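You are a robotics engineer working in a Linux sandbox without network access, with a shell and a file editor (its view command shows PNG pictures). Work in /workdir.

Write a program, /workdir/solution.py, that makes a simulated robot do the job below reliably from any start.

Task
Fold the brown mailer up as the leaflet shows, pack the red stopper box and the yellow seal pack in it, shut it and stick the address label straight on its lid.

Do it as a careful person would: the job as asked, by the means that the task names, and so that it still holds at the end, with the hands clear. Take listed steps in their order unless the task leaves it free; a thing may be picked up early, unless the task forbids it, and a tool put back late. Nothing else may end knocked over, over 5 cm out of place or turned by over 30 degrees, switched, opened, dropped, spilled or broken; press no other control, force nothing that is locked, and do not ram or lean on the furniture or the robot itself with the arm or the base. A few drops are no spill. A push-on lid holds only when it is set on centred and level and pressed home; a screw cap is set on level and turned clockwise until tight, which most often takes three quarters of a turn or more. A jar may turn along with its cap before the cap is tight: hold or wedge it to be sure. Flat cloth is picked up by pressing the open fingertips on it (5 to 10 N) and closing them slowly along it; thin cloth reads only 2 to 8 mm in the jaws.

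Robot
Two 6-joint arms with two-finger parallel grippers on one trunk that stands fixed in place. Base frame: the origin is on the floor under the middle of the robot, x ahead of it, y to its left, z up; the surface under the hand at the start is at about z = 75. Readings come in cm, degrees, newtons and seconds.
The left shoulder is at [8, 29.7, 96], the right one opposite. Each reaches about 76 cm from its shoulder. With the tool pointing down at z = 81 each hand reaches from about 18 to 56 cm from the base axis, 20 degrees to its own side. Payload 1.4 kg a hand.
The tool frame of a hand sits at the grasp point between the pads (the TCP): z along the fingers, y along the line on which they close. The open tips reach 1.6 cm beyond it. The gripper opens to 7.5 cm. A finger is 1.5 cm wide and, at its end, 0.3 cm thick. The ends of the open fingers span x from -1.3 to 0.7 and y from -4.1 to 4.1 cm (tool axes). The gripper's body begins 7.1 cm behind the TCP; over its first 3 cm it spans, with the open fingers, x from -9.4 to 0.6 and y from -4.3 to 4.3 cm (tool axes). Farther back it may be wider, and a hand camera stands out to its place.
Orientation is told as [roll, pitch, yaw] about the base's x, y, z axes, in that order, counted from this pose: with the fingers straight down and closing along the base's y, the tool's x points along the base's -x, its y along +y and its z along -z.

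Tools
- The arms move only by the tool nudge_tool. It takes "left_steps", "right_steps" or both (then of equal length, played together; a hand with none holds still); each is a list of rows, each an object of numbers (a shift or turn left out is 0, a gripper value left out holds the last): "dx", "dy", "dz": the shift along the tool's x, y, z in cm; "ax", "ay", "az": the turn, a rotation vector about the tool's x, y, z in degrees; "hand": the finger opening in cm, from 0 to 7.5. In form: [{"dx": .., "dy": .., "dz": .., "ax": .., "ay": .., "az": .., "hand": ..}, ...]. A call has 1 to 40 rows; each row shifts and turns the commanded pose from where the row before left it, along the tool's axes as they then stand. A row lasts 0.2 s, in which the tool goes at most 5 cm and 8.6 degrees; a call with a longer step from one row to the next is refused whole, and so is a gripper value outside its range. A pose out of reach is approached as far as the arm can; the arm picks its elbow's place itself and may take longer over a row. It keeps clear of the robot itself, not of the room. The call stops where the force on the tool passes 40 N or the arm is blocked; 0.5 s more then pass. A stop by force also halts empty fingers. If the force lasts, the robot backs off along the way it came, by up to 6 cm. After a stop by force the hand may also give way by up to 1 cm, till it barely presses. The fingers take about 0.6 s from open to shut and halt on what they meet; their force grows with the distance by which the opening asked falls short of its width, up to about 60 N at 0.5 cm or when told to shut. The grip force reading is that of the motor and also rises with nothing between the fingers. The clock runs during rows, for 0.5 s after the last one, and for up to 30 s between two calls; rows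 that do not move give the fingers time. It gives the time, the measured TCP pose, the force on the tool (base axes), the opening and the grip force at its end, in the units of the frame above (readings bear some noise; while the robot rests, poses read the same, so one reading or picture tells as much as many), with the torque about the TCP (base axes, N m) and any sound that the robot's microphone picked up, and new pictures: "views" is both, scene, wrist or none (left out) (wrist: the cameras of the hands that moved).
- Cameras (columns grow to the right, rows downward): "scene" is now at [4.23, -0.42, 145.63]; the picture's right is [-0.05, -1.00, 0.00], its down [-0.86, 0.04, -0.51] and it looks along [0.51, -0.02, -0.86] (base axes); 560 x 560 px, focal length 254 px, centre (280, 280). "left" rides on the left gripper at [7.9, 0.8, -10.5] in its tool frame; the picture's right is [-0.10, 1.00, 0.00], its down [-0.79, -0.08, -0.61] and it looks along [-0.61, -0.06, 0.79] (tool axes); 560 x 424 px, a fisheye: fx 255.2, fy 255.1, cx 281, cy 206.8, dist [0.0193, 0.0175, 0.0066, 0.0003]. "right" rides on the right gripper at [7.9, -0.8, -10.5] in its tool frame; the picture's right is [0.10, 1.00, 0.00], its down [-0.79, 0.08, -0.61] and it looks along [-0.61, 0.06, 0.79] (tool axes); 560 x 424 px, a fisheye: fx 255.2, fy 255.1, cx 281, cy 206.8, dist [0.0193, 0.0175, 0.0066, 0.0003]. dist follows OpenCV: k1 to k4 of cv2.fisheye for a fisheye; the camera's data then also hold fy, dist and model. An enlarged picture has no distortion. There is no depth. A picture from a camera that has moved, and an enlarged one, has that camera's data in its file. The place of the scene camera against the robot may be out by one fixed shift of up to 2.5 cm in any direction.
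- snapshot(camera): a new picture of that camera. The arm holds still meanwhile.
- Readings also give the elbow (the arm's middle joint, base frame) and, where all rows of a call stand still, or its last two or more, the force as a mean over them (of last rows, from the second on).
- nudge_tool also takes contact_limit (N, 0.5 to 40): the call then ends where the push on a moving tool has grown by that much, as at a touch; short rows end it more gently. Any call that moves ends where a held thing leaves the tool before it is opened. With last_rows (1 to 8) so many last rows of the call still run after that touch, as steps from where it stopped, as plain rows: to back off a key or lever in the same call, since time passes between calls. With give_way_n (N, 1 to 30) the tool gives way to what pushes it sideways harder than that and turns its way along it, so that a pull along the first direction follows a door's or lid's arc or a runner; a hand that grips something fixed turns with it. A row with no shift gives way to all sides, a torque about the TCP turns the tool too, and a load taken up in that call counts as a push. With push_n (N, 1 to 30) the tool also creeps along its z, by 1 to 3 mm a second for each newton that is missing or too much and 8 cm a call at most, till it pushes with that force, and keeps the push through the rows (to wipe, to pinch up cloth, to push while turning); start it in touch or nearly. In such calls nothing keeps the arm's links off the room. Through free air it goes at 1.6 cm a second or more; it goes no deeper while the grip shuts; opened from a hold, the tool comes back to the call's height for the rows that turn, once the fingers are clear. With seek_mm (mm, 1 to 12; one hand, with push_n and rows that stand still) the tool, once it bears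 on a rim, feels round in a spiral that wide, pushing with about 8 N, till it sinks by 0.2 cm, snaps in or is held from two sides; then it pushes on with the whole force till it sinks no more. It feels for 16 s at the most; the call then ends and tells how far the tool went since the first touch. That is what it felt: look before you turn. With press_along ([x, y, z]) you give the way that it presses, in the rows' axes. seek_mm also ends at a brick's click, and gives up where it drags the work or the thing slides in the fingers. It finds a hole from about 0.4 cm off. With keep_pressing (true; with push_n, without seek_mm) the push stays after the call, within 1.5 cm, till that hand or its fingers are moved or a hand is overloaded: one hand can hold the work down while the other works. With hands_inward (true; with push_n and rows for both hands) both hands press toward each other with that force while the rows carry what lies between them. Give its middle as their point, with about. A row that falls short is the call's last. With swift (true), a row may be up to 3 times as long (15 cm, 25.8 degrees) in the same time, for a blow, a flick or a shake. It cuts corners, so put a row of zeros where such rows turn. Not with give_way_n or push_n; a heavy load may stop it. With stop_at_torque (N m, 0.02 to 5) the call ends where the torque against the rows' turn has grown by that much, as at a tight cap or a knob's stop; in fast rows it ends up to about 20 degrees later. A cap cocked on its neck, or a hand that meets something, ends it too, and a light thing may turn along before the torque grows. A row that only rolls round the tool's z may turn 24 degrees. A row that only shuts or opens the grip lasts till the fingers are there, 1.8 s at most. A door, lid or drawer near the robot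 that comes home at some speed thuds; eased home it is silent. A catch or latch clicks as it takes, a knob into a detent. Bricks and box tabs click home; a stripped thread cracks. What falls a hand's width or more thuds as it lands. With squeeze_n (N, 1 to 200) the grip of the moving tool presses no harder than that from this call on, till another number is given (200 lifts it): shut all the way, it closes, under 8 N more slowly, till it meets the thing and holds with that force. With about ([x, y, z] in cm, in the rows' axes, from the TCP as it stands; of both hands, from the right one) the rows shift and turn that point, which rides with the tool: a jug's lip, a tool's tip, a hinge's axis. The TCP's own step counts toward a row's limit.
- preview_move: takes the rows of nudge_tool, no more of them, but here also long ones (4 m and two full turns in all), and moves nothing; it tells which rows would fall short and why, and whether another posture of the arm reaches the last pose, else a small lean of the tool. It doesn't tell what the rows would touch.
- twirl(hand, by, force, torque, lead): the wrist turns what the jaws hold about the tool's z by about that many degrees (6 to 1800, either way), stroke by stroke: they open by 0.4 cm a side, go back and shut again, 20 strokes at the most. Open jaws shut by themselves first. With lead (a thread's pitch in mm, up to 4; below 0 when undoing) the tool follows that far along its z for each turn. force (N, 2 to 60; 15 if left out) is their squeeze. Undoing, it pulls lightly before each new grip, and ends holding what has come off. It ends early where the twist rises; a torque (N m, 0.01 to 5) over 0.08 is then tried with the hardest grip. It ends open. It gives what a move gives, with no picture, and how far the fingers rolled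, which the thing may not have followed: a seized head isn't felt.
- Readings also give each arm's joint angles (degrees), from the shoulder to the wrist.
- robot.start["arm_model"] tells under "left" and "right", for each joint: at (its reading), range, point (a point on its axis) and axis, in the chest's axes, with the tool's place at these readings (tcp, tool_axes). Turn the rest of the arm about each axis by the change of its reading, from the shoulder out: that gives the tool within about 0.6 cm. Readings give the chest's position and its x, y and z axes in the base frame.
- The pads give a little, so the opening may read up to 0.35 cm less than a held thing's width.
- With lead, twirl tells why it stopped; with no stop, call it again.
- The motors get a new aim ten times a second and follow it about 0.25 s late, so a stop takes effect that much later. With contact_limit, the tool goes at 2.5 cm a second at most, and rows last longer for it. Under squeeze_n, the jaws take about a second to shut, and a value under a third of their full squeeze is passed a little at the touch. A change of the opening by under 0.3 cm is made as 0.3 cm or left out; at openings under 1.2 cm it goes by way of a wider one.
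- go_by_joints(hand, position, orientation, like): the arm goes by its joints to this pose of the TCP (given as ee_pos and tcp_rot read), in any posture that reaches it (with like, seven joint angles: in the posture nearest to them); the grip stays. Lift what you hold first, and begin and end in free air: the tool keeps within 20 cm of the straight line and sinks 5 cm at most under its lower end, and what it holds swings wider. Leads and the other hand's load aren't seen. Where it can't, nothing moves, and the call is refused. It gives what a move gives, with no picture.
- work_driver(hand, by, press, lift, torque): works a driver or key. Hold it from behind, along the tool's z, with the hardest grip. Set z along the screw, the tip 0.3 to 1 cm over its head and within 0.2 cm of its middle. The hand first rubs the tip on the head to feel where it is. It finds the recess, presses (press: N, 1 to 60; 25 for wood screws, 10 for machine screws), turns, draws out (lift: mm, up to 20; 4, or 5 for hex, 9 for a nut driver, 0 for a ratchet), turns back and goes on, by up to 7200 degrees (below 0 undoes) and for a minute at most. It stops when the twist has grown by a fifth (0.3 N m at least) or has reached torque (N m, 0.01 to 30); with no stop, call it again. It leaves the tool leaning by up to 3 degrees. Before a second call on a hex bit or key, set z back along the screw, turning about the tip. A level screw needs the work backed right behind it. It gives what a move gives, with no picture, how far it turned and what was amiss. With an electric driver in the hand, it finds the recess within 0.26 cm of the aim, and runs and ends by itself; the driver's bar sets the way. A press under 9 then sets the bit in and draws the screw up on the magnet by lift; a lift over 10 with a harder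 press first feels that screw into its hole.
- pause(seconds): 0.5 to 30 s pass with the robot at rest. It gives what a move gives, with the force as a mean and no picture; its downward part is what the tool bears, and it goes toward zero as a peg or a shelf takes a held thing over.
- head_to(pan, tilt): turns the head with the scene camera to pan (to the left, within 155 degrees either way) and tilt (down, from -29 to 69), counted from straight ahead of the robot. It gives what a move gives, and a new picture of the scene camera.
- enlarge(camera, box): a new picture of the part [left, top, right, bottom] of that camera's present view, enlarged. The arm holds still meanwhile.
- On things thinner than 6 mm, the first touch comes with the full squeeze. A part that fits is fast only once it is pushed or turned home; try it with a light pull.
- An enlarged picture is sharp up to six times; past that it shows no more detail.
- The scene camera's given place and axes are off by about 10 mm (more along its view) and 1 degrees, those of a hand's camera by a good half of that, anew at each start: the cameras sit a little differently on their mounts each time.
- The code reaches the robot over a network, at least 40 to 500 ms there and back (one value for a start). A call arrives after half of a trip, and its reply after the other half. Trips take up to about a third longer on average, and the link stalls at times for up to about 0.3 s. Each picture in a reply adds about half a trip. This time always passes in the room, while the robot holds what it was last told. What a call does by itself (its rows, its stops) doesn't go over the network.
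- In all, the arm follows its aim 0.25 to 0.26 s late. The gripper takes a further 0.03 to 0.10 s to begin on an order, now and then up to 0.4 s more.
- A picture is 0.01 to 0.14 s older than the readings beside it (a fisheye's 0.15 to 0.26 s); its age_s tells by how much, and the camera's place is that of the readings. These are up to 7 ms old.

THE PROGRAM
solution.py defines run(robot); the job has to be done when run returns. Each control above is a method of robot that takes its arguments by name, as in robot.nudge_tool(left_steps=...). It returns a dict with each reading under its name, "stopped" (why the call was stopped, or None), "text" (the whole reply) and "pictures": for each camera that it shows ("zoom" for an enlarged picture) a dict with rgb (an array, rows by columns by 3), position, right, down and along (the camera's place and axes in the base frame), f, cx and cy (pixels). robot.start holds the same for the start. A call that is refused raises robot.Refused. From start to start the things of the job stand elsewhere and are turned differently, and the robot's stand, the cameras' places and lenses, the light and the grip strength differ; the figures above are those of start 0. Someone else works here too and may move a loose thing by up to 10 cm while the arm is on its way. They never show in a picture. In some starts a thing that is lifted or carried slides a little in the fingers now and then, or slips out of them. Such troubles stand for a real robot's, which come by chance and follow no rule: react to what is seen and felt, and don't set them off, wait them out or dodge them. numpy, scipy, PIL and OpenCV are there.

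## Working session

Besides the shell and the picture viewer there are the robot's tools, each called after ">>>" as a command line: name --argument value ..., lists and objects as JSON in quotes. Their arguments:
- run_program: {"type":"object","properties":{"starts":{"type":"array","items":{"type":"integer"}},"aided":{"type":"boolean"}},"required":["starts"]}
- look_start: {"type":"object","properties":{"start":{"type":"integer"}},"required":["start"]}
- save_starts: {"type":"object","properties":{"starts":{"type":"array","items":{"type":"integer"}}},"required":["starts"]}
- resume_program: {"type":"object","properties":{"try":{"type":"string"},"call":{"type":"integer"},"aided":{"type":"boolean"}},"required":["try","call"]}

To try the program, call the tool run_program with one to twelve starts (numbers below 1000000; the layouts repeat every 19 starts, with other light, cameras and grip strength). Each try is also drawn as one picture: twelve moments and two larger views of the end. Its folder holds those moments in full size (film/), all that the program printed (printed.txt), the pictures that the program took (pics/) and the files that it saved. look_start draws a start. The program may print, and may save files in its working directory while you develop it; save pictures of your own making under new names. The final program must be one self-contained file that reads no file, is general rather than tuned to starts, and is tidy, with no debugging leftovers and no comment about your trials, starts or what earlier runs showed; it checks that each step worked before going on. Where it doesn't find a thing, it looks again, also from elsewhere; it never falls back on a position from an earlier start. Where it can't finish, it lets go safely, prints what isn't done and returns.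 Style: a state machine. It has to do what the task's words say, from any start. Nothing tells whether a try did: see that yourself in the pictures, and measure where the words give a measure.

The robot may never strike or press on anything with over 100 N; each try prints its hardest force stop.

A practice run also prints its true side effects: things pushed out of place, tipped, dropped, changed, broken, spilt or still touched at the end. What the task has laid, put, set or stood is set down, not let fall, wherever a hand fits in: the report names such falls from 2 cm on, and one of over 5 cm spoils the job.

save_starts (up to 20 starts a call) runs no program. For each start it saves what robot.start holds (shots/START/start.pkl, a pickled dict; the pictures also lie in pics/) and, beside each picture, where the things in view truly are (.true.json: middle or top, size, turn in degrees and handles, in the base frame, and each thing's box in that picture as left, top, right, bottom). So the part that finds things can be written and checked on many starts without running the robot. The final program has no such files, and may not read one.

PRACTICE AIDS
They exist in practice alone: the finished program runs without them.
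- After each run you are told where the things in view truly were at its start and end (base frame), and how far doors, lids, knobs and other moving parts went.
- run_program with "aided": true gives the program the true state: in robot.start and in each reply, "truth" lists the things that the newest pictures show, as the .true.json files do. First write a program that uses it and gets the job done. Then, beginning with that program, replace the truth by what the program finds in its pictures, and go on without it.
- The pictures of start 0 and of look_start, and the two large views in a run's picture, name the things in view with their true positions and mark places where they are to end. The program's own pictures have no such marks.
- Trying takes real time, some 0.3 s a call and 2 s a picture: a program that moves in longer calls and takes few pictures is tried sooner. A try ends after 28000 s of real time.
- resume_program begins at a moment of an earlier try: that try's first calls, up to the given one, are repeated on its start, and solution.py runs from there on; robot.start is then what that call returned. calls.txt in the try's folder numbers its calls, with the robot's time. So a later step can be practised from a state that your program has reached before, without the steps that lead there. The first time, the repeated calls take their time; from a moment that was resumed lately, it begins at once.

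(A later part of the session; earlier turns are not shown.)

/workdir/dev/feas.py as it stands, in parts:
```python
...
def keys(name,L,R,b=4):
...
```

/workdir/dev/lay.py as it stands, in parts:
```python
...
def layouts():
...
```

```bash
cd /workdir/dev; cat fin/b_shape.py fin/e_eyes.py
```

```text
NAMES = list(PANELS)
CHAINS = {"base": []}
for _name in NAMES[1:]:
    CHAINS[_name] = CHAINS[PANELS[_name][0]] + [_name]


def panel_map(scale=10):
    """Which panel lies at each place of the flat blank."""
    labels = np.full((80 * scale, 80 * scale), -1, np.int8)
    for i, name in enumerate(NAMES):
        cv2.fillPoly(labels, [np.round((PANELS[name][3][:, 1::-1] + 40) * scale).astype(np.int32)], i)
    return labels


def rim_samples(step=0.6):
    """Points along the panels' outlines: the panel, the place, and the directions along and out of the rim."""
    rows = []
    for i, name in enumerate(NAMES):
        outline = PANELS[name][3]
        for a, b in zip(outline, np.roll(outline, -1, 0)):
            along = unit(b - a)
            out = np.cross(along, EZ) * np.sign(np.cross(along, EZ) @ (a - outline.mean(0)))
            count = max(1, round(np.linalg.norm(b - a) / step))
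            rows += [np.r_[i, a + (b - a) * (k + 0.5) / count, along, out] for k in range(count)]
    rows = np.array(rows)
    return rows[:, 0].astype(int), rows[:, 1:4], rows[:, 4:7], rows[:, 7:]


PANEL_MAP = panel_map()
RIM = rim_samples()


class View:
    """A picture, with the camera's place put right."""

    def __init__(self, picture, fix, arms=None, tint=None):
        R, shift = fix
        self.picture, self.arms = picture, arms
        self.position = R @ np.array(picture["position"]) + shift
        self.axes = R @ np.column_stack([picture["right"], picture["down"], picture["along"]])
        self.f, self.centre = picture["f"], vec(picture["cx"] - 0.5, picture["cy"] - 0.5)
        self.logs = np.log(cv2.GaussianBlur(picture["rgb"].astype(np.float32), (0, 0), 0.8) + 6)
        self.light, hues = self.logs.mean(2), -np.diff(self.logs)
        self.tint = self.tint_of(hues) if tint is None else tint
        self.hues = hues - self.tint[0]
        self.brown = self.hues.sum(2) / self.tint[1]

    def tint_of(self, hues):
        """The hue of the gray table, and how much warmer the card is."""
        hues = self.sample(hues, ground((25, -25), (65, 32), 0.5)).reshape(-1, 2)
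        warm = hues.sum(1)
        card = warm > np.percentile(warm, 10) + 0.35
        gray = np.median(hues[~card], 0)
        return gray, np.median(warm[card]) - gray.sum() if card.any() else 0.55

    def scale(self, point):
        """Pixels to the cm at a point."""
        return self.f / ((point - self.position) @ self.axes[:, 2])

    def project(self, points):
        local = (np.asarray(points, float) - self.position) @ self.axes
        if self.picture.get("model") != "fisheye":
            return local[..., :2] / local[..., 2:] * self.f + self.centre
        off_axis = np.linalg.norm(local[..., :2], axis=-1, keepdims=True) + 1e-9
        angle = np.arctan2(off_axis, local[..., 2:])
        angle *= np.polyval([*self.picture["dist"][::-1], 1], angle ** 2)
        return local[..., :2] / off_axis * angle * self.f + self.centre

    def sample(self, image, points):
        pixels = self.project(points).astype(np.float32)
        return cv2.remap(image, pixels[..., 0], pixels[..., 1], cv2.INTER_LINEAR, borderMode=cv2.BORDER_REPLICATE)

    def shows(self, points):
        """Which points lie in the picture and are not hidden by the arms."""
        pixels = self.project(points)
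        inside = ((pixels > 4) & (pixels < np.array(self.light.shape[::-1]) - 5)).all(1)
        inside &= points[:, 0] > DECK[0] + 2.5 + (DECK[1] - points[:, 2]) / 7
        inside &= np.linalg.norm(pixels - self.centre, axis=1) < 1.05 * self.f if "dist" in self.picture else True
        centres, radii = self.arms[0] - self.position, self.arms[1]
        rays = points - self.position
        far = np.linalg.norm(rays, axis=1, keepdims=True)
        depth = rays / far @ centres.T
        hidden = ((centres ** 2).sum(1) - depth ** 2 < radii ** 2) & (depth < far + 1) & (depth > radii + 3)
        return inside & ~hidden.any(1)


class Shape:
    """The mailer in the room: the place and axes of its base and the angle of each crease."""

    def __init__(self, origin, M, angles):
        self.origin, self.M, self.angles = origin, M, dict(angles)
        placed = placements(origin, M, angles)
        self.R = np.array([placed[name][0] for name in NAMES])
        self.t = np.array([placed[name][1] for name in NAMES])

    def bent(self, changes):
        return Shape(self.origin, self.M, {**self.angles, **changes})

    def first_hit(self, eye, points):
        """The first panel on the line of sight to each point (or -1), and how far before the point it lies."""
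        start = np.einsum("kji,kj->ki", self.R, eye - self.t)[:, None]
        rays = (points - eye) @ self.R
        share = -start[..., 2] / np.where(np.abs(rays[..., 2]) < 1e-6, 1e-6, rays[..., 2])
        cells = np.clip((start[..., :2] + rays[..., :2] * share[..., None] + 40) * 10 + 0.5, 0, 799).astype(int)
        hit = PANEL_MAP[cells[..., 0], cells[..., 1]] == np.arange(len(NAMES))[:, None]
        share = np.where(hit, share, 9)
        before = (1 - share.min(0)) * np.linalg.norm(points - eye, axis=1)
        return np.where(hit.any(0), share.argmin(0), -1), before

    def edges(self, view):
        """The rim points that the picture should show: panel, place, direction across, and if on the outline."""
        panel = RIM[0]
        points, along, out = (np.einsum("nij,nj->ni", self.R[panel], x) for x in RIM[1:])
        points, normal = points + self.t[panel], self.R[panel, :, 2]
        across = np.cross(points - view.position, along)
        size = np.linalg.norm(across, axis=1, keepdims=True)
        across *= np.where((across * out).sum(1, keepdims=True) < 0, -1, 1) / size
        next_to, cover = self.first_hit(view.position, points + across * 0.1)
        beside, gap = self.first_hit(view.position, points + across * 0.45)
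        outline = beside < 0
        level = (np.abs((self.R[beside, :, 2] * normal).sum(1)) > 0.9) & (np.abs(gap) < 0.6)
        spread = size[:, 0] / np.linalg.norm(points - view.position, axis=1)
        keep = np.where(outline, next_to < 0, ~level & (cover < 0.5) & (gap < 0.5) & bool(self.angles))
        keep &= (np.arange(len(points)) * 0.618 % 1 < spread) & view.shows(points)
        points = points + across * (outline * np.abs((across * normal).sum(1)) * CARD / 2)[:, None]
        return panel[keep], points[keep], across[keep], outline[keep]

    def levers(self, panel, points, creases):
        """How the points move with a shift (cm) and a turn (degrees) of the whole, and with each crease."""
        moves = [np.broadcast_to(axis, points.shape) for axis in np.eye(3)]
        moves += [np.radians(np.cross(axis, points - self.origin)) for axis in np.eye(3)]
        for name in creases:
            i, (_, point, axis, _) = NAMES.index(name), PANELS[name]
            rides = np.array([name in CHAINS[other] for other in NAMES])[panel, None]
            moves.append(rides * np.radians(np.cross(self.R[i] @ axis, points - self.R[i] @ point - self.t[i])))
        return np.stack(moves, 1)


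def evidence(view, points, across, outline, reach):
    """Offsets across the expected edges, and how much the picture looks like such an edge at each."""
    offsets = np.arange(-reach - 0.1, reach + 0.11, 0.05)
    line = points[:, None] + across[:, None] * offsets[:, None]
    brown, light = np.clip(view.sample(view.brown, line), 0, 1.1), view.sample(view.light, line)
    step = np.clip((brown[:, :-4] - brown[:, 4:]) / 0.5, 0, 1.3) * np.clip(brown[:, :-4] / 0.5, 0, 1)
    shade = np.tanh(np.abs(light[:, :-4] - light[:, 4:]) / 0.25)
    shade *= np.clip(np.minimum(brown[:, :-4], brown[:, 4:]) / 0.3 - 1, 0, 1)
    return offsets[2:-2], np.where(outline[:, None], step, 0.7 * shade)


def support(view, shape, slack=0.15):
    """The sum over the expected edge points of how well the picture meets them, and their number."""
    panel, *edge = shape.edges(view)
    if not len(panel):
        return 0, 0
    return np.minimum(evidence(view, *edge, slack)[1].max(1), 1).sum(), len(panel)


def refine(view, shape, doubt, loose, widths=(0.6, 0.4, 0.25, 0.15, 0.1)):
    """Pull the shape onto the picture's edges.

    doubt tells how far the base may be shifted and turned, loose how far each crease may be off.
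    Gives the new shape and the doubt that is left, in the same order.
    """
    prior = 1 / np.square(np.r_[doubt, list(loose.values())] + 1e-4)
    moved, known = np.zeros(len(prior)), np.diag(prior)
    for width in widths:
        panel, points, across, outline = shape.edges(view)
        if len(panel) < 8:
            break
        J = np.einsum("nkj,nj->nk", shape.levers(panel, points, loose), across)
        offsets, met = evidence(view, points, across, outline, 0.2 + 2.5 * width)
        step = np.zeros(len(prior))
        for _ in range(6):
            pull = met ** 3 * np.exp(-0.5 * ((offsets - (J @ step)[:, None]) / width) ** 2)
            total = pull.sum(1) + 1e-9
            weight = total / (total + 0.8) / (0.25 + width) ** 2
            known = J.T * weight @ J + np.diag(prior)
            step = np.linalg.solve(known, J.T @ (weight * (pull @ offsets) / total) - prior * moved)
        moved += step
        angles = {name: shape.angles.get(name, 0) + change for name, change in zip(loose, step[6:])}
        shape = Shape(shape.origin + step[:3], from_rotvec(step[3:6]) @ shape.M, {**shape.angles, **angles})
    return shape, np.sqrt(np.diag(np.linalg.inv(known)))


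def locate(view, shape, reach, turns):
    """The shift along the table and the turn at which the shape's outline covers the most brown card."""
    cell = 0.5
    half = 36 + reach
    grid = ground(shape.origin[:2] - half, shape.origin[:2] + half, cell)
    brown = view.sample(view.brown, grid)
    field = np.clip(brown * 2.5 - 1.25, -1, 1) * view.shows(grid.reshape(-1, 3)).reshape(brown.shape)
    best, size = (-np.inf, shape), round(72 / cell)
    for angle in turns:
        turned = Shape(shape.origin, turn(EZ, angle) @ shape.M, shape.angles)
        mask = np.zeros((size, size), np.uint8)
        for name, R, t in zip(NAMES, turned.R, turned.t):
            rays = PANELS[name][3] @ R.T + t - view.position
            shadow = view.position + rays * (TABLE - view.position[2]) / rays[:, 2:] - shape.origin
            cv2.fillPoly(mask, [np.round((shadow[:, 1::-1] + 36) / cell * 8).astype(np.int32)], 1, shift=3)
        template = 2.0 * mask - cv2.dilate(mask, np.ones((11, 11), np.uint8))
        score = cv2.matchTemplate(field.astype(np.float32), template.astype(np.float32), cv2.TM_CCORR)
        shift = vec(*np.unravel_index(score.argmax(), score.shape)) * cell - reach
        worth = score.max() / np.abs(template).sum()
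        if worth > best[0]:
            best = worth, Shape(shape.origin + vec(*shift, 0), turned.M, shape.angles)
    return best


def agreement(view, shape):
    met, count = support(view, shape)
    return met - 0.3 * count


def share_met(view, shape):
    met, count = support(view, shape)
    return met / max(count, 30)


def fit(view, shape, ranges, reach=5):
    """The shape that suits the picture best: near the given one, with some creases free within ranges."""
    steady = {name: 1.5 for name, angle in shape.angles.items() if abs(angle) > 8}
    on_table = (1.5, 1.5, 0, 0, 0, 4)
    unsure = {**steady, **{name: (high - low) / 4 for name, (low, high) in ranges.items()}}
    starts = (shape, locate(view, shape, reach, range(-3 * reach, 3 * reach + 1, 3))[1])
    results = []
    for guess in starts:
        if results and np.linalg.norm(guess.origin - results[0][1].origin) < 0.5:
            break
        guess = Shape(*(lambda s: (s.origin, s.M))(refine(view, guess, on_table, unsure)[0]), shape.angles)
        for name, (low, high) in list(ranges.items()) * min(2, len(ranges)):
            trials = [guess.bent({name: angle}) for angle in np.arange(low, high + 1, 2.5)]
            guess = max(trials, key=lambda s: agreement(view, s) - abs(s.angles[name] - shape.angles.get(name, 0)) / 20)
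        guess, doubt = refine(view, guess, on_table, {**steady, **dict.fromkeys(ranges, 4)}, (0.25, 0.15, 0.1))
        results.append((agreement(view, guess), guess, doubt))
    return max(results, key=lambda result: result[0])
GAZES = ((0, 62), (22, 56), (-22, 56), (0, 48))
UNFIXED = (np.eye(3), np.zeros(3))
Sighting = namedtuple("Sighting", "axes turn shift")


def disc(radius):
    return cv2.getStructuringElement(cv2.MORPH_ELLIPSE, (2 * int(radius + 0.5) + 1,) * 2)


def ground(low, high, cell, height=0.0):
    """A grid of points over the table."""
    ticks = [np.arange(a, b, cell) for a, b in zip(low, high)]
    return np.stack(np.meshgrid(*ticks, [TABLE + height], indexing="ij"), -1)[:, :, 0]


def outside_of(outline, pixels):
    """How far each pixel lies outside the convex hull of the outline's points."""
    hull = outline[cv2.convexHull(outline.astype(np.float32), returnPoints=False)[:, 0]]
    normals = (np.roll(hull, -1, 0) - hull) @ vec((0, -1), (1, 0))
    normals /= np.linalg.norm(normals, axis=1, keepdims=True) + 1e-9
    return (pixels @ normals.T - (hull * normals).sum(1)).max(1)


def overlay(view, mask, points, corners_at, guesses):
    """Move a convex thing, from the best of the guesses, till it covers what the mask shows at the points.

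    Gives its parameters and the share of overlap.
    """
    pixels, shown = view.project(points), view.sample(mask.astype(np.float32), points[None])[0]

    def cover(x, blur):
        return expit(-outside_of(view.project(corners_at(x)), pixels) / view.scale(points[0]) / blur)

    x = min(guesses, key=lambda guess: np.abs(cover(guess, 0.3) - shown).sum())
    for blur in (0.3, 0.08):
        x = least_squares(lambda x: cover(x, blur) - shown, x, max_nfev=15, x_scale="jac").x
    covered = cover(x, 0.02)
    return x, np.minimum(covered, shown).sum() / max(np.maximum(covered, shown).sum(), 1)


def fingertip_error(view, pose):
    """How far from its expected place a hand's camera shows the tip of the shut fingers."""
    corner, across = pose.p + pose.R @ LOW_CORNER, pose.R[:, 1]
    out = unit(np.cross(across, corner - view.position))
    out *= np.sign(out @ pose.R[:, 2])
    a, b = np.meshgrid(np.arange(-2.5, 1.5, 0.04), np.arange(-1.6, 1.61, 0.04), indexing="ij")
    shifts = a[..., None] * out + b[..., None] * across
    light = view.sample(view.light, corner + shifts)
    parts, _ = ndimage.label(light < np.percentile(light, (8, 70)).mean())
    finger = parts == np.bincount(parts[0][parts[0] > 0], minlength=1).argmax()
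    top = np.flatnonzero(finger.any(1))[-4:]
    error = shifts[top][finger[top]].mean(0) + 0.06 * out
    return error if np.linalg.norm(error) < 1.3 else np.zeros(3)


class Eyes:
    """The cameras, and how to find the things of the job in their pictures."""

    def __init__(self, arms):
        self.arms, self.fix, self.tint, self.overview = arms, UNFIXED, None, None
        self.gaze = GAZES[0]

    def view(self, picture):
        return View(picture, self.fix, self.arms.cover(), self.tint)

    def wide(self, gaze=None):
        pan, tilt = gaze or self.gaze
        picture = self.arms.call("head_to", pan=pan, tilt=tilt)["pictures"]["scene"]
        if self.tint is None:
            self.tint = View(picture, self.fix).tint
        self.overview = self.view(picture)
        return self.overview

    def search(self, finder, *arguments):
        """Try a finder on a new wide picture and, if need be, with the head turned elsewhere."""
        for gaze in dict.fromkeys((self.gaze, *GAZES)):
            self.wide(gaze)
            found = finder(*arguments)
            if found is not None:
                break
        if gaze != self.gaze:
            self.wide()
        return found

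    def close(self, point, size):
        """An enlarged picture, size cm wide, round a point."""
        half = min(round(size / 2 * self.overview.scale(point)), 279)
        left, top = (int(x) for x in np.clip(self.overview.project(point) - half, 0, 559 - 2 * half))
        reply = self.arms.call("enlarge", camera="scene", box=[left, top, left + 2 * half, top + 2 * half])
        return self.view(reply["pictures"]["zoom"])

    def correct(self, T, start, end):
        """Put the camera right, so that what it showed at start it shows at end, turned by T."""
        R, shift = self.fix
        self.fix = T @ R, T @ (shift - start) + end
        self.overview = View(self.overview.picture, self.fix, self.overview.arms, self.tint)

    def find_blank(self):
        """The flat blank. Its size and flatness also tell the camera's height and tilt."""
        worth, shape = locate(self.overview, Shape(vec(38, 2, TABLE), np.eye(3), {}), 20, range(-180, 180, 5))
        if worth < 0.25:
            return None
        view = self.close(shape.origin + 8 * shape.M[:, 0], 68)
        shape = refine(view, shape, (3, 3, 2, 1, 1, 4), {}, (1.0, 0.6, 0.4, 0.25, 0.15, 0.1))[0]
        note("blank", worth, share_met(view, shape), shape.origin, rotvec(shape.M))
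        if share_met(view, shape) < 0.3:
            return None
        T = from_rotvec(np.degrees(np.cross(shape.M[:, 2], EZ)))
        origin = (view.position + T @ (shape.origin - view.position)) * vec(1, 1, 0) + EZ * TABLE
        self.correct(T, shape.origin, origin)
        return Shape(origin, turn(EZ, heading(T @ shape.M[:, 0])), {})

    def sight(self, hand, blank):
        """What a hand's camera tells over the flat blank: how the hand is truly turned and shifted."""
        pose = self.arms.reading(hand)
        view = View(self.arms.call("snapshot", camera=hand)["pictures"][hand], UNFIXED, self.arms.cover())
        shapes = [blank, locate(view, blank, 6, range(-9, 10, 3))[1]]
        shapes = [refine(view, s, (2, 2, 1, 4, 4, 4), {}, (1.5, 1.2, 1, 0.8, 0.6, 0.4, 0.25))[0] for s in shapes]
        shapes = [refine(view, s, (2, 2, 2, 4, 4, 4), {}, (0.25, 0.15, 0.1, 0.1))[0] for s in shapes]
        shape = max(shapes, key=lambda s: agreement(view, s))
        T = blank.M @ shape.M.T
        tcp = T @ (pose.p + fingertip_error(view, pose) - shape.origin) + blank.origin
        note("sight", hand, share_met(view, shape), rotvec(T), tcp - pose.p, fingertip_error(view, pose))
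        if share_met(view, shape) < 0.35 or np.linalg.norm(rotvec(T)) > 12:
            return None
        return Sighting(joint_axes(hand, pose), rotvec(T), tcp - pose.p)

    def calibrate(self, sightings):
        """Put the hands' readings and the scene camera right, so that they agree. Gives the shift of the scene."""
        shifts = {hand: np.median([one.shift for one in seen], 0) for hand, seen in sightings.items()}
        common = np.mean(list(shifts.values()), 0) * vec(1, 1, 0)
        for hand, seen in sightings.items():
            rows = np.vstack([one.axes.T for one in seen] + [np.eye(6) / 6])
            turns = np.concatenate([one.turn for one in seen] + [np.zeros(6)])
            self.arms.skew[hand] = np.linalg.lstsq(rows, turns, rcond=None)[0]
            self.arms.offset[hand] = shifts[hand] - common
            note("calibrated", hand, self.arms.skew[hand], self.arms.offset[hand], common, rows @ self.arms.skew[hand] - turns)
        self.correct(np.eye(3), common, np.zeros(3))
        return -common

    def colour_mask(self, view, name):
        red, yellow = np.moveaxis(view.hues, 2, 0)
        if name.startswith("red"):
            return red - 1.4 * np.abs(yellow) > 0.09
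        return (yellow - 2.2 * red > 0.13) & (red > -0.11) & (view.light > 3.8)

    def item_at(self, view, name, centre, mailer):
        """The item of that colour round centre, and how well it fits."""
        points = ground(centre[:2] - 8, centre[:2] + 8, 0.25, 1).reshape(-1, 3)
        points = points[view.shows(points) & (mailer.first_hit(view.position, points)[1] < 0)]
        if len(points) < 1000:
            return None, 0
        glare = view.light > max(5.4, np.median(view.sample(view.light, points[None])) + 0.12)
        mask = (self.colour_mask(view, name) | glare).astype(np.uint8)
        mask = cv2.morphologyEx(mask, cv2.MORPH_OPEN, disc(0.06 * view.scale(centre)))
        mask = ndimage.binary_fill_holes(cv2.morphologyEx(mask, cv2.MORPH_CLOSE, disc(0.9 * view.scale(centre))))
        inside = view.sample(mask.astype(np.float32), points[None])[0] > 0.5
        if inside.sum() < 150:
            return None, 0
        guesses = [vec(*np.median(points[inside], 0)[:2], yaw) for yaw in range(-90, 90, 15)]
        length, width, thickness = SIZES[name]
        fits = []
        for size, bonus in (((length, width, thickness), 0.03), ((length, thickness, width), 0)):
            place, overlap = overlay(view, mask, points, lambda x: put(corners(size), x), guesses)
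            fits.append((Item(place, size), overlap + bonus))
        return max(fits, key=lambda fit: fit[1])

    def item_near(self, name, mailer, centre):
        for _ in range(2):
            centre = vec(*centre[:2], TABLE)
            item, overlap = self.item_at(self.close(centre, 26), name, centre, mailer)
            note("item", name, item and item.place, item and item.size[2], overlap)
            if item is None or np.linalg.norm(item.place[:2] - centre[:2]) < 3:
                break
            centre = item.place
        return item if overlap > 0.78 else None

    def find_item(self, name, mailer):
        """An item, on the table or in the mailer."""
        view, grid = self.overview, ground((15, -50), (90, 60), 0.4, 1.5)
        mask = view.sample(self.colour_mask(view, name).astype(np.float32), grid) > 0.5
        mask = cv2.morphologyEx(mask.astype(np.uint8), cv2.MORPH_CLOSE, disc(4))
        _, _, stats, middles = cv2.connectedComponentsWithStats(cv2.morphologyEx(mask, cv2.MORPH_OPEN, disc(2)))
        areas = stats[:, cv2.CC_STAT_AREA] * 0.4 ** 2
        for i in np.argsort(np.abs(np.log(areas / 60)))[:3]:
            item = 8 < areas[i] < 140 and self.item_near(name, mailer, grid[round(middles[i, 1]), round(middles[i, 0])])
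            if item:
                return item
        return None

    def paper_at(self, view, points, corners_at, guesses):
        """Fit the label to the white paper that the picture shows at the points."""
        points = points[view.shows(points)]
        if len(points) < 500:
            return guesses[0], 0
        paper = np.percentile(view.sample(view.light, points[None]), 95)
        mask = ndimage.binary_fill_holes((view.light > paper - 0.3) & (view.brown < 0.6)).astype(np.uint8)
        mask = cv2.morphologyEx(mask, cv2.MORPH_CLOSE, disc(0.5 * view.scale(points[0])))
        return overlay(view, ndimage.binary_fill_holes(mask), points, corners_at, guesses)

    def find_label(self):
        """The label's place on its feeder; its heading runs from its free end to the feeder."""
        grid = ground((22, -62), (78, 20), 0.5, FEEDER[2])
        light, best = self.overview.sample(self.overview.light, grid), (0, None)
        cells = ground((-11, -11), (11.1, 11.1), 0.5) - EZ * TABLE
        for yaw in range(-80, 81, 10):
            along, across, _ = np.moveaxis(cells @ turn(EZ, yaw), 2, 0)
            paper = (np.abs(along) < LABEL[0] / 2) & (np.abs(across) < LABEL[1] / 2)
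            feeder = (np.abs(along - 2) < 7) & (np.abs(across) < 5.5) & ~paper
            template = paper / paper.sum() - feeder / feeder.sum()
            score = cv2.matchTemplate(light, template.astype(np.float32), cv2.TM_CCORR)
            if score.max() > best[0]:
                best = score.max(), vec(*grid[22:, 22:][np.unravel_index(score.argmax(), score.shape)][:2], yaw)
        worth, place = best
        if worth < 0.5:
            return None
        view = self.close(put(EZ * FEEDER[2], place), 24)
        points = put(ground((-6.5, -5), (6.5, 5), 0.15, FEEDER[2] - TABLE).reshape(-1, 3), place)
        place, overlap = self.paper_at(view, points, lambda x: put(corners(LABEL, FEEDER[2]), x), [place])
        note("label", worth, place, overlap)
        return place if overlap > 0.8 else None

    def label_at(self, middle, M):
        """How a label expected at middle with axes M lies in its plane (shift and turn), and how well that fits."""
        points = (ground((-6, -4.5), (6, 4.5), 0.15).reshape(-1, 3) - EZ * TABLE) @ M.T + middle
        return self.paper_at(self.close(middle, 20), points,
                             lambda x: (put(corners(LABEL), x) - EZ * TABLE) @ M.T + middle, [np.zeros(3)])

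    def map_room(self, blank, items, label):
        """The table's outline, and points on all that stands on it and is not to be moved."""
        view, cell = self.overview, 0.5
        grid = ground((17.5, -70), (88, 65), cell)
        pixels = view.project(grid.reshape(-1, 3))

        def round_about(points, margin):
            near = outside_of(view.project(points), pixels) < margin * view.scale(points[0])
            return near.reshape(grid.shape[:2])

        logs = view.sample(view.logs, grid)
        steep = sum(ndimage.gaussian_gradient_magnitude(logs[..., i], 0.8) for i in range(3)) > 0.13
        gray = np.linalg.norm(view.sample(cv2.GaussianBlur(view.hues, (0, 0), 1.5), grid), axis=2) < 0.1
        loose = ndimage.binary_dilation((blank.first_hit(view.position, grid.reshape(-1, 3))[0] >= 0)
                                        .reshape(gray.shape), disc(4))
        parts, _ = ndimage.label(ndimage.binary_opening(gray & ~steep, disc(2)))
        beside = parts[ndimage.binary_dilation(loose, disc(3)) & (parts > 0) & (grid[..., 0] > blank.origin[0])]
        table = np.isin(parts, np.flatnonzero(np.bincount(beside, minlength=1) > 20))
        (front, right, _), (back, left, _) = np.percentile(grid[table], (0.2, 99.8), axis=0) + vec((-1,), (1,))
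        feeder = vec(*put(vec(4.15, 0, 0), label)[:2], label[2])
        for item in items:
            loose |= round_about(put(corners(item.size), item.place), 3)
        unknown = ~(table | loose | round_about(put(corners(FEEDER), feeder), 2.5))
        unknown &= view.shows(grid.reshape(-1, 3)).reshape(table.shape) & (grid[..., 0] > front + 3)
        unknown = ndimage.binary_opening(unknown & (grid[..., 1] < left - 3) & (grid[..., 0] < back), disc(5))
        rim = unknown & ~ndimage.binary_erosion(unknown, disc(1))
        low = ndimage.binary_dilation(view.sample(view.hues[..., 0], grid) > 0.6, disc(8))
        fixed = [block_points(feeder, feeder[2], FEEDER), put(corners(LABEL, FEEDER[2]), label)]
        fixed += [grid[rim & (~low | (z < 4))][::2] + EZ * z for z in np.arange(0, 26, 1.75)]
        return Room(self.arms, rectangle(front, back, right, left), np.vstack(fixed))
```

```bash
cd /workdir/dev; cat wd.py lay.py; cat /tmp/t_s1.py; cat build.py; ls
```

```text
# wide pictures of run 032/033 with truth; Replay = fake arms that emulate zooms by upscaling
import pickle,glob,sys,time;sys.path.insert(0,"/workdir/dev")
from build import source
exec(source(['fin/a_core.py','fin/b_shape.py','fin/c_arms.py','fin/d_plan.py','fin/e_eyes.py']))
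QUIET=0
def note(*a):
    if not QUIET: print('   ',*['%.2f'%x if isinstance(x,float) else np.round(x,1) if isinstance(x,np.ndarray) else x for x in a])
NOFIX=(np.eye(3),np.zeros(3))
def wides():
    out=[]
    for d in sorted(glob.glob('/workdir/runs/032*')):
        L=pickle.load(open(d+'/log.pkl','rb'));r=[r for n,k,r in L if n=='head_to'][0]
        out.append((int(d.split('start')[1])%19,r['pictures']['scene'],{t['name']:t for t in r['truth']},r))
    return out
class Fake:
    Refused=KeyError
    def __init__(s,r,pic): s.start=r;s.pic=pic;s.queue=[]
    def head_to(s,**k): return dict(pictures=dict(scene=s.pic))
    def enlarge(s,camera,box):
        if s.queue: return s.queue.pop(0)
        l,t,r,b=box;p=dict(s.pic);k=560/(r-l);p.update(rgb=cv2.resize(p['rgb'][t:b,l:r],(560,560),interpolation=cv2.INTER_CUBIC),f=p['f']*k,cx=(p['cx']-l)*k,cy=(p['cy']-t)*k);return dict(pictures=dict(zoom=p))
def sheet(I,cols,size=None,out='/tmp/a.png'):
    if size: I=[cv2.resize(i,(size,int(size*i.shape[0]/i.shape[1])),interpolation=cv2.INTER_AREA) for i in I]
    I=list(I);I+=[I[0]*0]*(-len(I)%cols)
    cv2.imwrite(out,np.vstack([np.hstack(I[i:i+cols]) for i in range(0,len(I),cols)])[...,::-1])
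import json,glob,numpy as np
def layouts():
    out={}
    for s in range(19):
        T={}
        for f in glob.glob('/workdir/shots/%d/pics/*.true.json'%s):
            t=json.load(open(f));t=t if type(t)==list else t.get('things',t)
            for x in t: T[x['name']]=x
        out[s]=T
    return out
import sys,os;sys.path.insert(0,'/workdir/dev');os.chdir('/tmp')
import sim,numpy as np
from lay import layouts
G={};exec(open('/workdir/solution.py').read(),G)
for k in map(int,sys.argv[1:]):
    T=layouts()[k];m=T['brown mailer'];S=sim.Sim(c=m['centre'][:2],yaw=m['yaw']+90,mu=.5,mut=.5);S.shot=lambda *a,**k:None;r0=S.reply
    def reply():
        r=r0();r['truth'].append(T['address label'])
        for h in sim.SIDE: r[h+'_joint angles']=np.insert(np.degrees(S.d.qpos[S.j[h]]),2,0)
        return r
    S.reply=reply;S.start=reply();open('log.txt','w');G['run'](S);print(k,''.join(l for l in open('log.txt') if '   . ' not in l),S.touched())
# build.py FILE ... [-o OUT] : concatenate; with --final strip the notes
import sys,re
def source(files,final=False):
    s='\n\n'.join(open('/workdir/dev/'+f).read() for f in files)
    if final: s=re.sub(r'(?m)^\s*note\(.*\n','',s)
    return s
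if __name__=='__main__':
    s=source([a for a in sys.argv[1:] if a[0]!='-'],'--final' in sys.argv);compile(s,'s','exec');open('/workdir/solution.py','w').write(s);print(len(s.split('\n')),'lines')
b.sh
blank.png
build.py
core.py
dry.py
e1.py
e2.py
e3.py
e4.py
exp0.py
f1.py
f2.py
f2_corner.py
f2_run31.py
f2_twohand.py
feas.py
fin
fitg.py
fitg2.py
fitk.py
flt.sh
fp.py
geom.py
guard.py
lay.py
lg.sh
ls.sh
mc.sh
mcs.py
mk.py
mk1.py
mont.py
rd.py
rect.py
rooms.pkl
s1.py
s2.py
s3.py
sh.sh
sh2.sh
sim.py
t.sh
t3.py
t4.py
t_kin.py
tabs.py
top.py
vis.py
vt.py
vtest.py
wd.py
x1.py
x2.py
x3.py
```

```bash
cd /workdir/dev; cat sim.py
```

```text
"""Own rough replica of robot + blank, same call interface as the real robot."""
import mujoco, numpy as np, cv2
from core import *
from guard import body_room,arm_room
T=.25
def prism(name,pts,z0=-T/2,z1=T/2):
    v=[(a/100,b/100,z/100) for a,b in pts for z in (z0,z1)]
    return '<mesh name="%s" vertex="%s"/>'%(name,' '.join('%g %g %g'%p for p in v))
def rect(u0,u1,v0,v1): return [(u0,v0),(u1,v0),(u1,v1),(u0,v1)]
def panels():
    P={}  # name: parent, hinge point(u,v), axis, outline, hinge length
    P['front wall']=('',(-6.15,0),(0,1,0),rect(-13.15,-6.3,-9.5,9.5),19)
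    P['back wall']=('',(6.15,0),(0,-1,0),rect(6.3,13.23,-9.5,9.5),19)
    P['lid']=('back wall',(13.23,0),(0,-1,0),rect(13.3,25.24,-8.7,8.7),17.4)
    P['tuck flap']=('lid',(25.24,0),(0,-1,0),[(25.3,-8.25),(29.6,-8.25),(31.1,-7.6),(31.8,-6.05),(31.8,6.05),(31.1,7.6),(29.6,8.25),(25.3,8.25)],16.5)
    for h,s in SIDE.items():
        m=lambda L:[(a,s*b) for a,b in L]
        ear=[(6.45,9.55),(6.45,14.75),(6.8,15.1),(11.4,15.1),(12.8,12.65),(13,9.55)]
        P[h+' front ear']=('front wall',(-9,s*9.48),(s,0,0),m([(-a,b) for a,b in ear]),6.5)
        P[h+' back ear']=('back wall',(9,s*9.48),(s,0,0),m(ear),6.5)
        P[h+' outer wall']=('',(0,s*9.83),(s,0,0),m(rect(-6.27,6.27,9.9,16.92)),12.3)
        P[h+' wall top']=(h+' outer wall',(0,s*16.92),(s,0,0),m(rect(-5.85,5.85,17.05,17.47)),11.7)
        P[h+' inner wall']=(h+' wall top',(0,s*17.6),(s,0,0),m([(-5.85,17.7),(5.85,17.7),(5.55,24.5),(-5.55,24.5)]),11.7)
        P[h+' lid wing']=('lid',(19,s*8.7),(s,0,0),m([(13.5,8.75),(14.1,10.7),(15.3,12.2),(16.9,13.7),(18.6,14.85),(22.4,14.85),(24.55,8.75)]),11)
    return P
P=panels()
def f3(v,k=100): return ' '.join('%g'%(x/k) for x in v)
class Sim:
    class Refused(Exception): pass
    def __init__(s,c=(36,0),yaw=0,mu=.75,mut=.75,kk=.065,back=14,items=(),extra='',seed=0,err=0,hi=172,load=0,muc=.4):
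        s.back=back;s.set=np.zeros(len(P));s.snap=.22;rng=np.random.default_rng(seed);A=[];names=[]
        def body(n):
            par,hp,ax,out,L=P[n];pp=P[par][1] if par else (0,0);id=n.replace(' ','_')
            A.append(prism(id,[(a-hp[0],b-hp[1]) for a,b in out]))
            top=100 if 'wall top' in n else 114 if 'inner' in n else hi
            return '<body name="%s" pos="%s"><joint name="%s" axis="%s" stiffness="%g" damping="%g" armature="2e-5" range="-90 %g"/><geom class="card" type="mesh" mesh="%s"/>%s</body>'%(id,f3((hp[0]-pp[0],hp[1]-pp[1],0)),id,f3(ax,1),kk*L,kk*L*.02,top,id,''.join(body(k) for k in P if P[k][0]==n)+('<site name="%stab" pos="%s"/>'%(n.split()[0],f3((0,SIDE[n.split()[0]]*7.05,0)))+''.join('<geom class="card" type="box" pos="%s" size="%s"/>'%(f3((k*3.25,SIDE[n.split()[0]]*6.68,0)),f3((1.15,.5,T/2))) for k in (1,-1)) if 'inner' in n else ''))
        blank='<body name="blank" pos="%s" euler="0 0 %g"><freejoint/>%s%s</body>'%(f3((c[0],c[1],75.125)),yaw,''.join('<geom class="card" type="box" pos="%s" size="%s"/>'%(f3((u,v,0)),f3((a,b,T/2))) for u,v,a,b in [(0,0,6.15,8.85)]+[(u,k*v,a,b) for k in (1,-1) for u,v,a,b in ((0,9.55,6.15,.2),(0,9.1,1.95,.25),(5.325,9.1,.825,.25),(-5.325,9.1,.825,.25))]),''.join(body(k) for k in P if P[k][0]=='')+''.join('<site name="%sslot" pos="%s"/>'%(h,f3((0,sg*9.15,.04))) for h,sg in SIDE.items()))
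        arms='';act='';eq=''.join('<connect site1="%stab" site2="%sslot" active="false" solref=".01 1"/>'%(h,h) for h in SIDE)
        sec=[(1.6,-.5,.5,.15),(1.5,-.68,.6,.26),(-1.2,-3.4,.6,.75),(-5.9,-8.1,.6,2.8),(-7.1,-9.3,.6,2.8)]
        for sg in (1,-1):
            for nm,idx in (('a',(0,1,2)),('b',(2,3,4))):
                v=[(x,sg*y,sec[i][0]) for i in idx for x in sec[i][1:3] for y in ((.04,.04+sec[i][3]) if i==0 else (0,sec[i][3]))]
                A.append('<mesh name="f%s%d" vertex="%s"/>'%(nm,sg+1,' '.join(f3(p) for p in v)))
        for h,sg in SIDE.items():
            steps=((6,30*sg,96),(2,0,0),(0,0,26.4),(-6,0,24.5),(0,0,7.4),(0,0,0));hs=(-sg*EZ,EY,EY,EY,-sg*EX,EY)
            ct='contype="%d" conaffinity="%d"'%((2,5) if sg>0 else (4,3))
            G=['','<geom type="capsule" fromto="0 0 0.05 0 0 .264" size=".035" %s rgba=".9 .9 .9 1" mass="1"/>'%ct,'<geom type="capsule" fromto="-.06 0 0.02 -.06 0 .245" size=".033" %s rgba=".9 .9 .9 1" mass="1"/>'%ct,'<geom type="capsule" fromto="0 0 0 0 0 .074" size=".038" %s rgba=".3 .3 .3 1" mass=".4"/>'%ct,'','']
            x=''
            for i in range(6):
                x+='<body name="%s%d" pos="%s" gravcomp="1"><inertial pos="0 0 %g" mass="%g" diaginertia=".002 .002 .002"/><joint name="%s%d" axis="%s" armature="%g" damping="%g" frictionloss="%g"/>%s'%(h,i,f3(steps[i]),(0,.13,.12,.04,0,0)[i],(.3,1.2,1,.4,.3,.1)[i],h,i,f3(hs[i],1),.03 if i<3 else .003,6 if i<3 else .7,.45 if i<3 else .06,G[i])
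                act+='<position joint="%s%d" kp="%g"/>'%(h,i,STIFFNESS[i])
            R=axes(-sg*EY,EX)@from_rotvec(rng.normal(0,1,3)*2*err);q=Rotation.from_matrix(R).as_quat(scalar_first=True)
            col='rgba="%s 1"'%('.35 .35 .55' if sg>0 else '.35 .5 .35')
            x+='<body name="%s" pos="%s" quat="%s" gravcomp="1">'%(h,f3(vec(4.4,-16.63*sg,0)+rng.normal(0,1,3)*.15*err),f3(q,1))
            x+='<geom name="%s body" type="box" pos="%s" size="%s" mass=".3" %s %s/>'%(h,f3((-4.4,0,-8.4)),f3((5,4.3,1.3)),ct,col)
            x+='<geom name="%s motor" type="capsule" fromto="%s %s" size=".03" mass=".3" %s %s/>'%(h,f3((-4.4,0,-11)),f3((-4.4,0,-17)),ct,col)
            x+='<geom name="%s stalk" type="capsule" fromto="%s %s" size=".007" mass=".01" %s %s/>'%(h,f3((0,0,-11)),f3((8.5,.8*sg,-11.5)),ct,col)
            x+='<geom name="%s cam" type="box" pos="%s" euler="0 -37 0" size="%s" mass=".03" %s %s/>'%(h,f3((8.7,.8*sg,-11.5)),f3((1.8,1.8,1.5)),ct,col)
            for k in (1,-1):
                x+='<body gravcomp="1"><joint name="%sf%d" type="slide" axis="0 %d 0" range="0 .0375" damping="300" armature="1"/>'%(h,k+1,k)+''.join('<geom name="%s finger%s%d" type="mesh" mesh="f%s%d" mass=".03" friction="%g .01 .0001" condim="4" priority="1" %s %s/>'%(h,n,k+1,n,k+1,mu,ct,col) for n in 'ab')+'</body>'
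            arms+=x+'</body>'*7
            act+='<position joint="%sf2" kp="48000" forcerange="-120 120"/>'%h
            eq+='<joint joint1="%sf0" joint2="%sf2" solref=".004 1"/>'%(h,h)
        xml='''<mujoco><option timestep="0.001" cone="elliptic" impratio="40" integrator="implicitfast"/><default><geom solref=".004 1" solimp=".98 .995 .001" friction="%g"/><default class="card"><geom density="%g" rgba=".8 .6 .35 1"/></default></default><asset>%s</asset><worldbody><geom name="table" type="plane" pos="0 0 .75" size="1 1 .1" priority="1" friction="%g" rgba=".6 .6 .62 1"/>%s%s%s</worldbody><equality>%s</equality><actuator>%s</actuator></mujoco>'''%(muc,160,''.join(A),mut,blank,arms,extra,eq,act)
        s.m=m=mujoco.MjModel.from_xml_string(xml);s.d=d=mujoco.MjData(m)
        m.body_mass[m.body('blank').id]+=load
        s.adr=np.array([m.joint(n.replace(' ','_')).qposadr[0] for n in P])
        s.jid=np.array([m.joint(n.replace(' ','_')).id for n in P]);s.k0=m.jnt_stiffness[s.jid].copy()
        s.j={h:np.array([m.joint('%s%d'%(h,i)).qposadr[0] for i in range(6)]) for h in SIDE}
        s.a={'left':0,'right':7};s.cmd={};s.open={};s.frames=[];s.film=0;s.touch={};s.view=dict(az=200,el=35,size=50)
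        for h,sg in SIDE.items(): s.put(h,vec(28,25*sg,97),DOWN,7.5)
        s.start=s.reply()
    def put(s,h,p,R,o):
        q=np.radians(joints_for(h,p,R)[0]);d=s.d;d.qpos[s.j[h]]=q;d.ctrl[s.a[h]:s.a[h]+7]=np.r_[q,o/200]
        for k in (0,2): d.qpos[s.m.joint('%sf%d'%(h,k)).qposadr[0]]=o/200
        s.cmd[h]=(p,R);s.open[h]=o;mujoco.mj_forward(s.m,d)
    def fold(s,**k):
        for n,a in k.items():
            for i,name in enumerate(P):
                if name.endswith(n.replace('_',' ')): s.d.qpos[s.adr[i]]=np.radians(a[0] if type(a)==tuple else a);r=a[1] if type(a)==tuple else a;s.m.qpos_spring[s.adr[i]]=np.radians(r);s.set[i]=np.radians(r/.58+14)
        mujoco.mj_forward(s.m,s.d);s.start=s.reply()
    def run(s,t,to=None):
        m,d=s.m,s.d;n=max(1,int(round(t/.02)));c0=d.ctrl.copy();y=np.radians(s.back)
        for i in range(n):
            if to is not None:
                d.ctrl[:]=c0+(to-c0)*(i+1)/n
            for _ in range(4):
                mujoco.mj_step(m,d,5)
                q=d.qpos[s.adr];r0=m.qpos_spring[s.adr];s.set=np.maximum(s.set,q);sb=y+.42*np.maximum(0,s.set-y)
                m.qpos_spring[s.adr]=np.clip(r0,q-sb,q+sb);m.jnt_stiffness[s.jid]=s.k0*y/sb
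            for k,(h,sg) in enumerate(SIDE.items()):
                if not d.eq_active[k] and np.linalg.norm(d.site(h+'tab').xpos-d.site(h+'slot').xpos)<s.snap/100: d.eq_active[k]=1;s.touch['CLICK',h]=1
            if i%5==0:
                f=np.zeros(6)
                for k in range(d.ncon):
                    c=d.contact[k];a,b=[m.geom(g).name or m.body(m.geom_bodyid[g]).name for g in c.geom]
                    if any(m.geom_contype[g]>1 for g in c.geom):
                        mujoco.mj_contactForce(m,d,k,f);key=tuple(sorted(x[:-1] if 'finger' in x else x for x in (a,b)));s.touch[key]=max(s.touch.get(key,0),f[0])
    def reply(s):
        d=s.d;r={'time':round(d.time,1),'stopped':None,'text':'','pictures':{}}
        for h in SIDE:
            q=np.degrees(d.qpos[s.j[h]]);pts,dirs,p,R=chain(h,q)
            J=np.c_[np.cross(dirs,(p-pts)/100),dirs];w=np.linalg.lstsq(J,STIFFNESS*(np.radians(q)-d.ctrl[s.a[h]:s.a[h]+6]),rcond=None)[0]
            r.update({h+'_ee_pos':list(np.round(p,2)),h+'_tcp_rot':list(to_rpy(R)),h+'_ft_force':np.round(w[:3],1).tolist(),h+'_moment':np.round(w[3:],2).tolist(),h+'_opening':round(200*d.joint(h+'f2').qpos[0],2),h+'_grasp_force':0})
        b=d.body('blank');R=b.xmat.reshape(3,3)
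        r['truth']=[dict(name='brown mailer',centre=np.round(b.xpos*100,1).tolist(),yaw=round(np.degrees(np.arctan2(R[1,0],R[0,0]))-90),tilt=round(np.degrees(np.arccos(min(1,R[2,2])))))]+[dict(name='brown mailer '+n,now=np.degrees(d.qpos[a])) for n,a in zip(P,s.adr)]
        return r
    def nudge_tool(s,left_steps=None,right_steps=None,squeeze_n=None,**k):
        rows={h:r for h,r in (('left',left_steps),('right',right_steps)) if r};short={}
        if squeeze_n:
            for h in rows: s.m.actuator_forcerange[s.a[h]+6]=np.array([-2,2])*min(60,squeeze_n)
        for i in range(len(next(iter(rows.values())))):
            to=s.d.ctrl.copy();t=.2
            for h,rr in rows.items():
                w=rr[i];p,R=s.cmd[h];dp=vec(*[w.get(k,0) for k in ('dx','dy','dz')]);dr=vec(*[w.get(k,0) for k in ('ax','ay','az')])
                if np.linalg.norm(dp)>5 or np.linalg.norm(dr)>8.6: raise s.Refused('long row')
                p=p+R@dp;R=R@from_rotvec(dr);q,room=joints_for(h,p,R)
                if room<-2: short[h+' hand out of reach']=(np.round(p,1).tolist(),np.round(q).tolist());continue
                s.cmd[h]=(p,R);to[s.a[h]:s.a[h]+6]=np.radians(q)
                if 'hand' in w:
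                    o=w['hand']
                    if o!=s.open[h] and not dp.any() and not dr.any(): t=.8
                    s.open[h]=o;s.d.ctrl[s.a[h]+6]=to[s.a[h]+6]=o/200 if o>0 else -.002
            if i%2==0 or i==len(rr)-1:
                for h in rows:
                    d,k=body_room(h,*s.cmd[h])
                    if d<0: key=('!GUARD '+h,'-'.join(k));s.touch[key]=max(s.touch.get(key,0),-d*10+.3)
                d,k=arm_room(s.cmd['left'],s.cmd['right'],s.open['left'],s.open['right'])
                if d<2: key=('!ARMS','-'.join(k));s.touch[key]=max(s.touch.get(key,0),(2-d)*10+.3)
            s.run(t,to)
            if s.film and i%s.film==0: s.shot()
            if short: break
        s.run(.5);r=s.reply();r.update(short);return r
    def pause(s,seconds): s.run(seconds);return s.reply()
    def head_to(s,**k):
        r=s.reply();r['pictures']['scene']=dict(position=vec(4,0,146),right=-EY,down=vec(-.86,0,-.51),along=vec(.51,0,-.86),f=250,cx=280,cy=280);return r
    def enlarge(s,**k): s.shot();return s.reply()
    def draw(s,az=200,el=35,size=50,at=None,n=330):
        m,d=s.m,s.d;c=(d.body('blank').xpos*100+EZ*6) if at is None else np.array(at,float)
        a,e=np.radians([az,el]);w=-vec(np.cos(a)*np.cos(e),np.sin(a)*np.cos(e),np.sin(e));r=unit(np.cross(w,EZ));dn=np.cross(w,r)
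        D=150;g=(np.arange(n)/n-.5)*size/D;V=w+g[None,:,None]*r+g[:,None,None]*dn;V=V.reshape(-1,3);V/=np.linalg.norm(V,axis=1)[:,None]
        gid=np.zeros(n*n,np.int32);dist=np.zeros(n*n);N=np.zeros(n*n*3)
        mujoco.mj_multiRay(m,d,(c-w*D)/100,V.ravel(),None,1,-1,gid,dist,N,n*n,10)
        sh=.55+.45*np.abs(N.reshape(-1,3)@unit(vec(-.3,.45,.85)));im=(m.geom_rgba[gid,:3]*sh[:,None]*255).reshape(n,n,3);G=gid.reshape(n,n)
        im[(G!=np.roll(G,1,0))|(G!=np.roll(G,1,1))]*=.55
        return np.ascontiguousarray(im.astype(np.uint8))
    def shot(s,label='',**k):
        im=s.draw(**{**s.view,**k});cv2.putText(im,'%.1f %s'%(s.d.time,label),(3,12),0,.42,(255,255,0));s.frames.append(im)
    def sheet(s,cols=4,sl=slice(None),out='/tmp/a.png'):
        F=s.frames[sl];F=F+[np.zeros_like(F[0])]*(-len(F)%cols)
        cv2.imwrite(out,np.vstack([np.hstack(F[i:i+cols]) for i in range(0,len(F),cols)])[:,:,::-1])
    def state(s):
        import copy
        return dict(qpos=s.d.qpos.copy(),ctrl=s.d.ctrl.copy(),eq=s.d.eq_active.copy(),spring=s.m.qpos_spring.copy(),set=s.set.copy(),cmd=dict(s.cmd),open=dict(s.open),fr=s.m.actuator_forcerange.copy(),t=s.d.time)
    def restore(s,a):
        s.d.qpos[:]=a['qpos'];s.d.qvel[:]=0;s.d.ctrl[:]=a['ctrl'];s.d.eq_active[:]=a['eq'];s.m.qpos_spring[:]=a['spring'];s.set=a['set'].copy();s.cmd=dict(a['cmd']);s.open=dict(a['open']);s.m.actuator_forcerange[:]=a['fr'];s.d.time=a['t']
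        mujoco.mj_forward(s.m,s.d);s.start=s.reply()
    def touched(s):
        t=', '.join('%s|%s %.0f'%(a,b,f) for (a,b),f in s.touch.items() if f>.2);s.touch={};return t
```

```bash
cd /workdir/dev; ls ../runs | tail -60 | tr '\n' ' '; grep -l rooms.pkl /tmp/*.py; python -c "
from lay import layouts
L=layouts()
for k,v in L[6].items():
    if 'mailer ' not in k: print(k,v)
"
```

```text
011_start16 011_start35 013_start14 013_start33 013_start52 015_start28 015_start47 015_start66 015_start9 016_start28 016_start9 017_start9 018_start28 018_start47 018_start9 019_start28 019_start9 020_start28 020_start9 021_start104 021_start28 021_start47 021_start66 021_start85 021_start9 022_start9 023_start28 024_start28 024_start47 024_start9 025_start28 026_start28 027_start28 027_start47 027_start9 028_start28 028_start47 028_start66 028_start9 029_start28 030_start28 031_start28 032_start190 032_start191 032_start193 032_start194 032_start195 032_start198 032_start200 032_start202 032_start203 032_start205 032_start207 032_start208 033_start202 034_start202 035_start28 035_start9 036_start6 037_start6 /tmp/v5.py
brown mailer {'name': 'brown mailer', 'centre': [38.5, 2.6, 75.1], 'size': [19.6, 12.3, 0.3], 'yaw': -85.0, 'tilt': 0, 'foot_top_z': [75.0, 75.3], 'box': [80, 95, 228, 201]}
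red stopper box {'name': 'red stopper box', 'centre': [20.7, 21.5, 76.4], 'size': [7.5, 5.6, 2.8], 'yaw': 98.0, 'tilt': 0, 'foot_top_z': [75.0, 77.8], 'box': [218, -42, 313, 29]}
yellow seal pack {'name': 'yellow seal pack', 'centre': [52.5, 33.0, 75.9], 'size': [9.5, 5.2, 1.8], 'yaw': 44.0, 'tilt': 0, 'foot_top_z': [75.0, 76.8], 'box': [329, 192, 363, 246]}
address label {'name': 'address label', 'centre': [51.2, -23.1, 82.5], 'size': [6.0, 8.5, 0.0], 'yaw': -101.0, 'tilt': 0, 'foot_top_z': [82.4, 82.6], 'box': [33, 236, 73, 272]}
```

```bash
cd /workdir/dev; cat /tmp/v5.py; ls ../shots/2 ../shots/2/pics; python - <<'E'
import pickle
r=pickle.load(open('/workdir/shots/2/start.pkl','rb'));print(list(r.keys()))
import glob
for d in ['034_start202','035_start9','036_start6']:
    L=pickle.load(open('/workdir/runs/%s/log.pkl'%d,'rb'));print(d,[e[0] for e in L][:30])
E
```

```text
exec(open('/workdir/dev/wd.py').read())
I=[];QUIET=len(sys.argv)>1;ROOMS={}
for k,pic,T,r in wides():
    t0=time.time();E=Eyes(Arms(Fake(r,pic)));E.wide();B=E.find_blank();m=T['brown mailer']
    if B is None: print(k,'NO BLANK');continue
    e0=np.r_[B.origin[:2]-m['centre'][:2],wrap(heading(B.M[:,0])-m['yaw']-90)]
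    E.correct(turn(EZ,-e0[2]),B.origin,vec(*m['centre'][:2],75));B=Shape(vec(*m['centre'][:2],75),turn(EZ,m['yaw']+90),{})
    items={n:E.find_item(n) for n in SIZES};lab=E.find_label();out=[]
    for n,it in items.items(): out.append(None if it is None else (np.round(np.r_[it.place[:2]-T[n]['centre'][:2],wrap(2*(it.place[2]-T[n]['yaw']))/2],1).tolist(),it.size[2]))
    l=T['address label'];out.append(None if lab is None else np.round(np.r_[lab[:2]-l['centre'][:2],wrap(lab[2]-l['yaw']-90)],1).tolist())
    room=E.map_room(B,[i for i in items.values() if i],lab);ROOMS[k]=(room.outline,room.fixed)
    print(k,np.round(e0,1),*out,np.round(room.outline[[0,2]].ravel()),'%.1fs'%(time.time()-t0))
    V=E.overview;X,Y=np.meshgrid(np.arange(100,10,-.33),np.arange(62,-75,-.33),indexing='ij');im=V.sample(pic['rgb'],np.stack([X,Y,X*0+75],-1));px=lambda p:(int((62-p[1])/.33),int((100-p[0])/.33))
    cv2.rectangle(im,px(room.outline[0]),px(room.outline[2]),(0,255,0))
    for p in room.fixed: cv2.circle(im,px(p),1,(0,0,255) if p[2]<80 else (255,0,255),-1)
    cv2.putText(im,str(k),(3,20),0,.7,(255,255,0),2);I.append(im)
sheet(I,4,310);pickle.dump(ROOMS,open('/workdir/dev/rooms.pkl','wb'))
../shots/2:
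pics
start.pkl

../shots/2/pics:
000_left.json
000_left.png
000_left.true.json
000_right.json
000_right.png
000_right.true.json
000_scene.json
000_scene.png
000_scene.true.json
['stopped', 'text', 'time', 'left_ee_pos', 'left_tcp_rot', 'left_ft_force', 'left_moment', 'left_opening', 'left_grasp_force', 'left_joint angles', 'left_elbow', 'right_ee_pos', 'right_tcp_rot', 'right_ft_force', 'right_moment', 'right_opening', 'right_grasp_force', 'right_joint angles', 'right_elbow', 'chest position', 'chest axes', 'head pan, tilt', 'pictures', 'arm_model']
034_start202 ['nudge_tool', 'nudge_tool', 'head_to', 'enlarge', 'nudge_tool', 'snapshot', 'enlarge', 'nudge_tool', 'snapshot', 'enlarge', 'nudge_tool', 'snapshot', 'enlarge', 'nudge_tool', 'snapshot', 'enlarge', 'nudge_tool', 'snapshot', 'enlarge', 'nudge_tool', 'snapshot', 'enlarge', 'nudge_tool', 'snapshot', 'enlarge', 'nudge_tool', 'snapshot', 'enlarge', 'nudge_tool', 'snapshot']
035_start9 ['nudge_tool', 'nudge_tool', 'head_to', 'enlarge', 'nudge_tool', 'snapshot', 'enlarge', 'nudge_tool', 'snapshot', 'enlarge', 'nudge_tool', 'snapshot', 'enlarge', 'nudge_tool', 'snapshot', 'enlarge', 'nudge_tool', 'snapshot', 'enlarge', 'nudge_tool', 'snapshot', 'enlarge', 'nudge_tool', 'snapshot', 'enlarge', 'nudge_tool', 'snapshot', 'enlarge', 'nudge_tool', 'snapshot']Traceback (most recent call last):
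  File "<stdin>", line 5, in <module>
FileNotFoundError: [Errno 2] No such file or directory: '/workdir/runs/036_start6/log.pkl'
```

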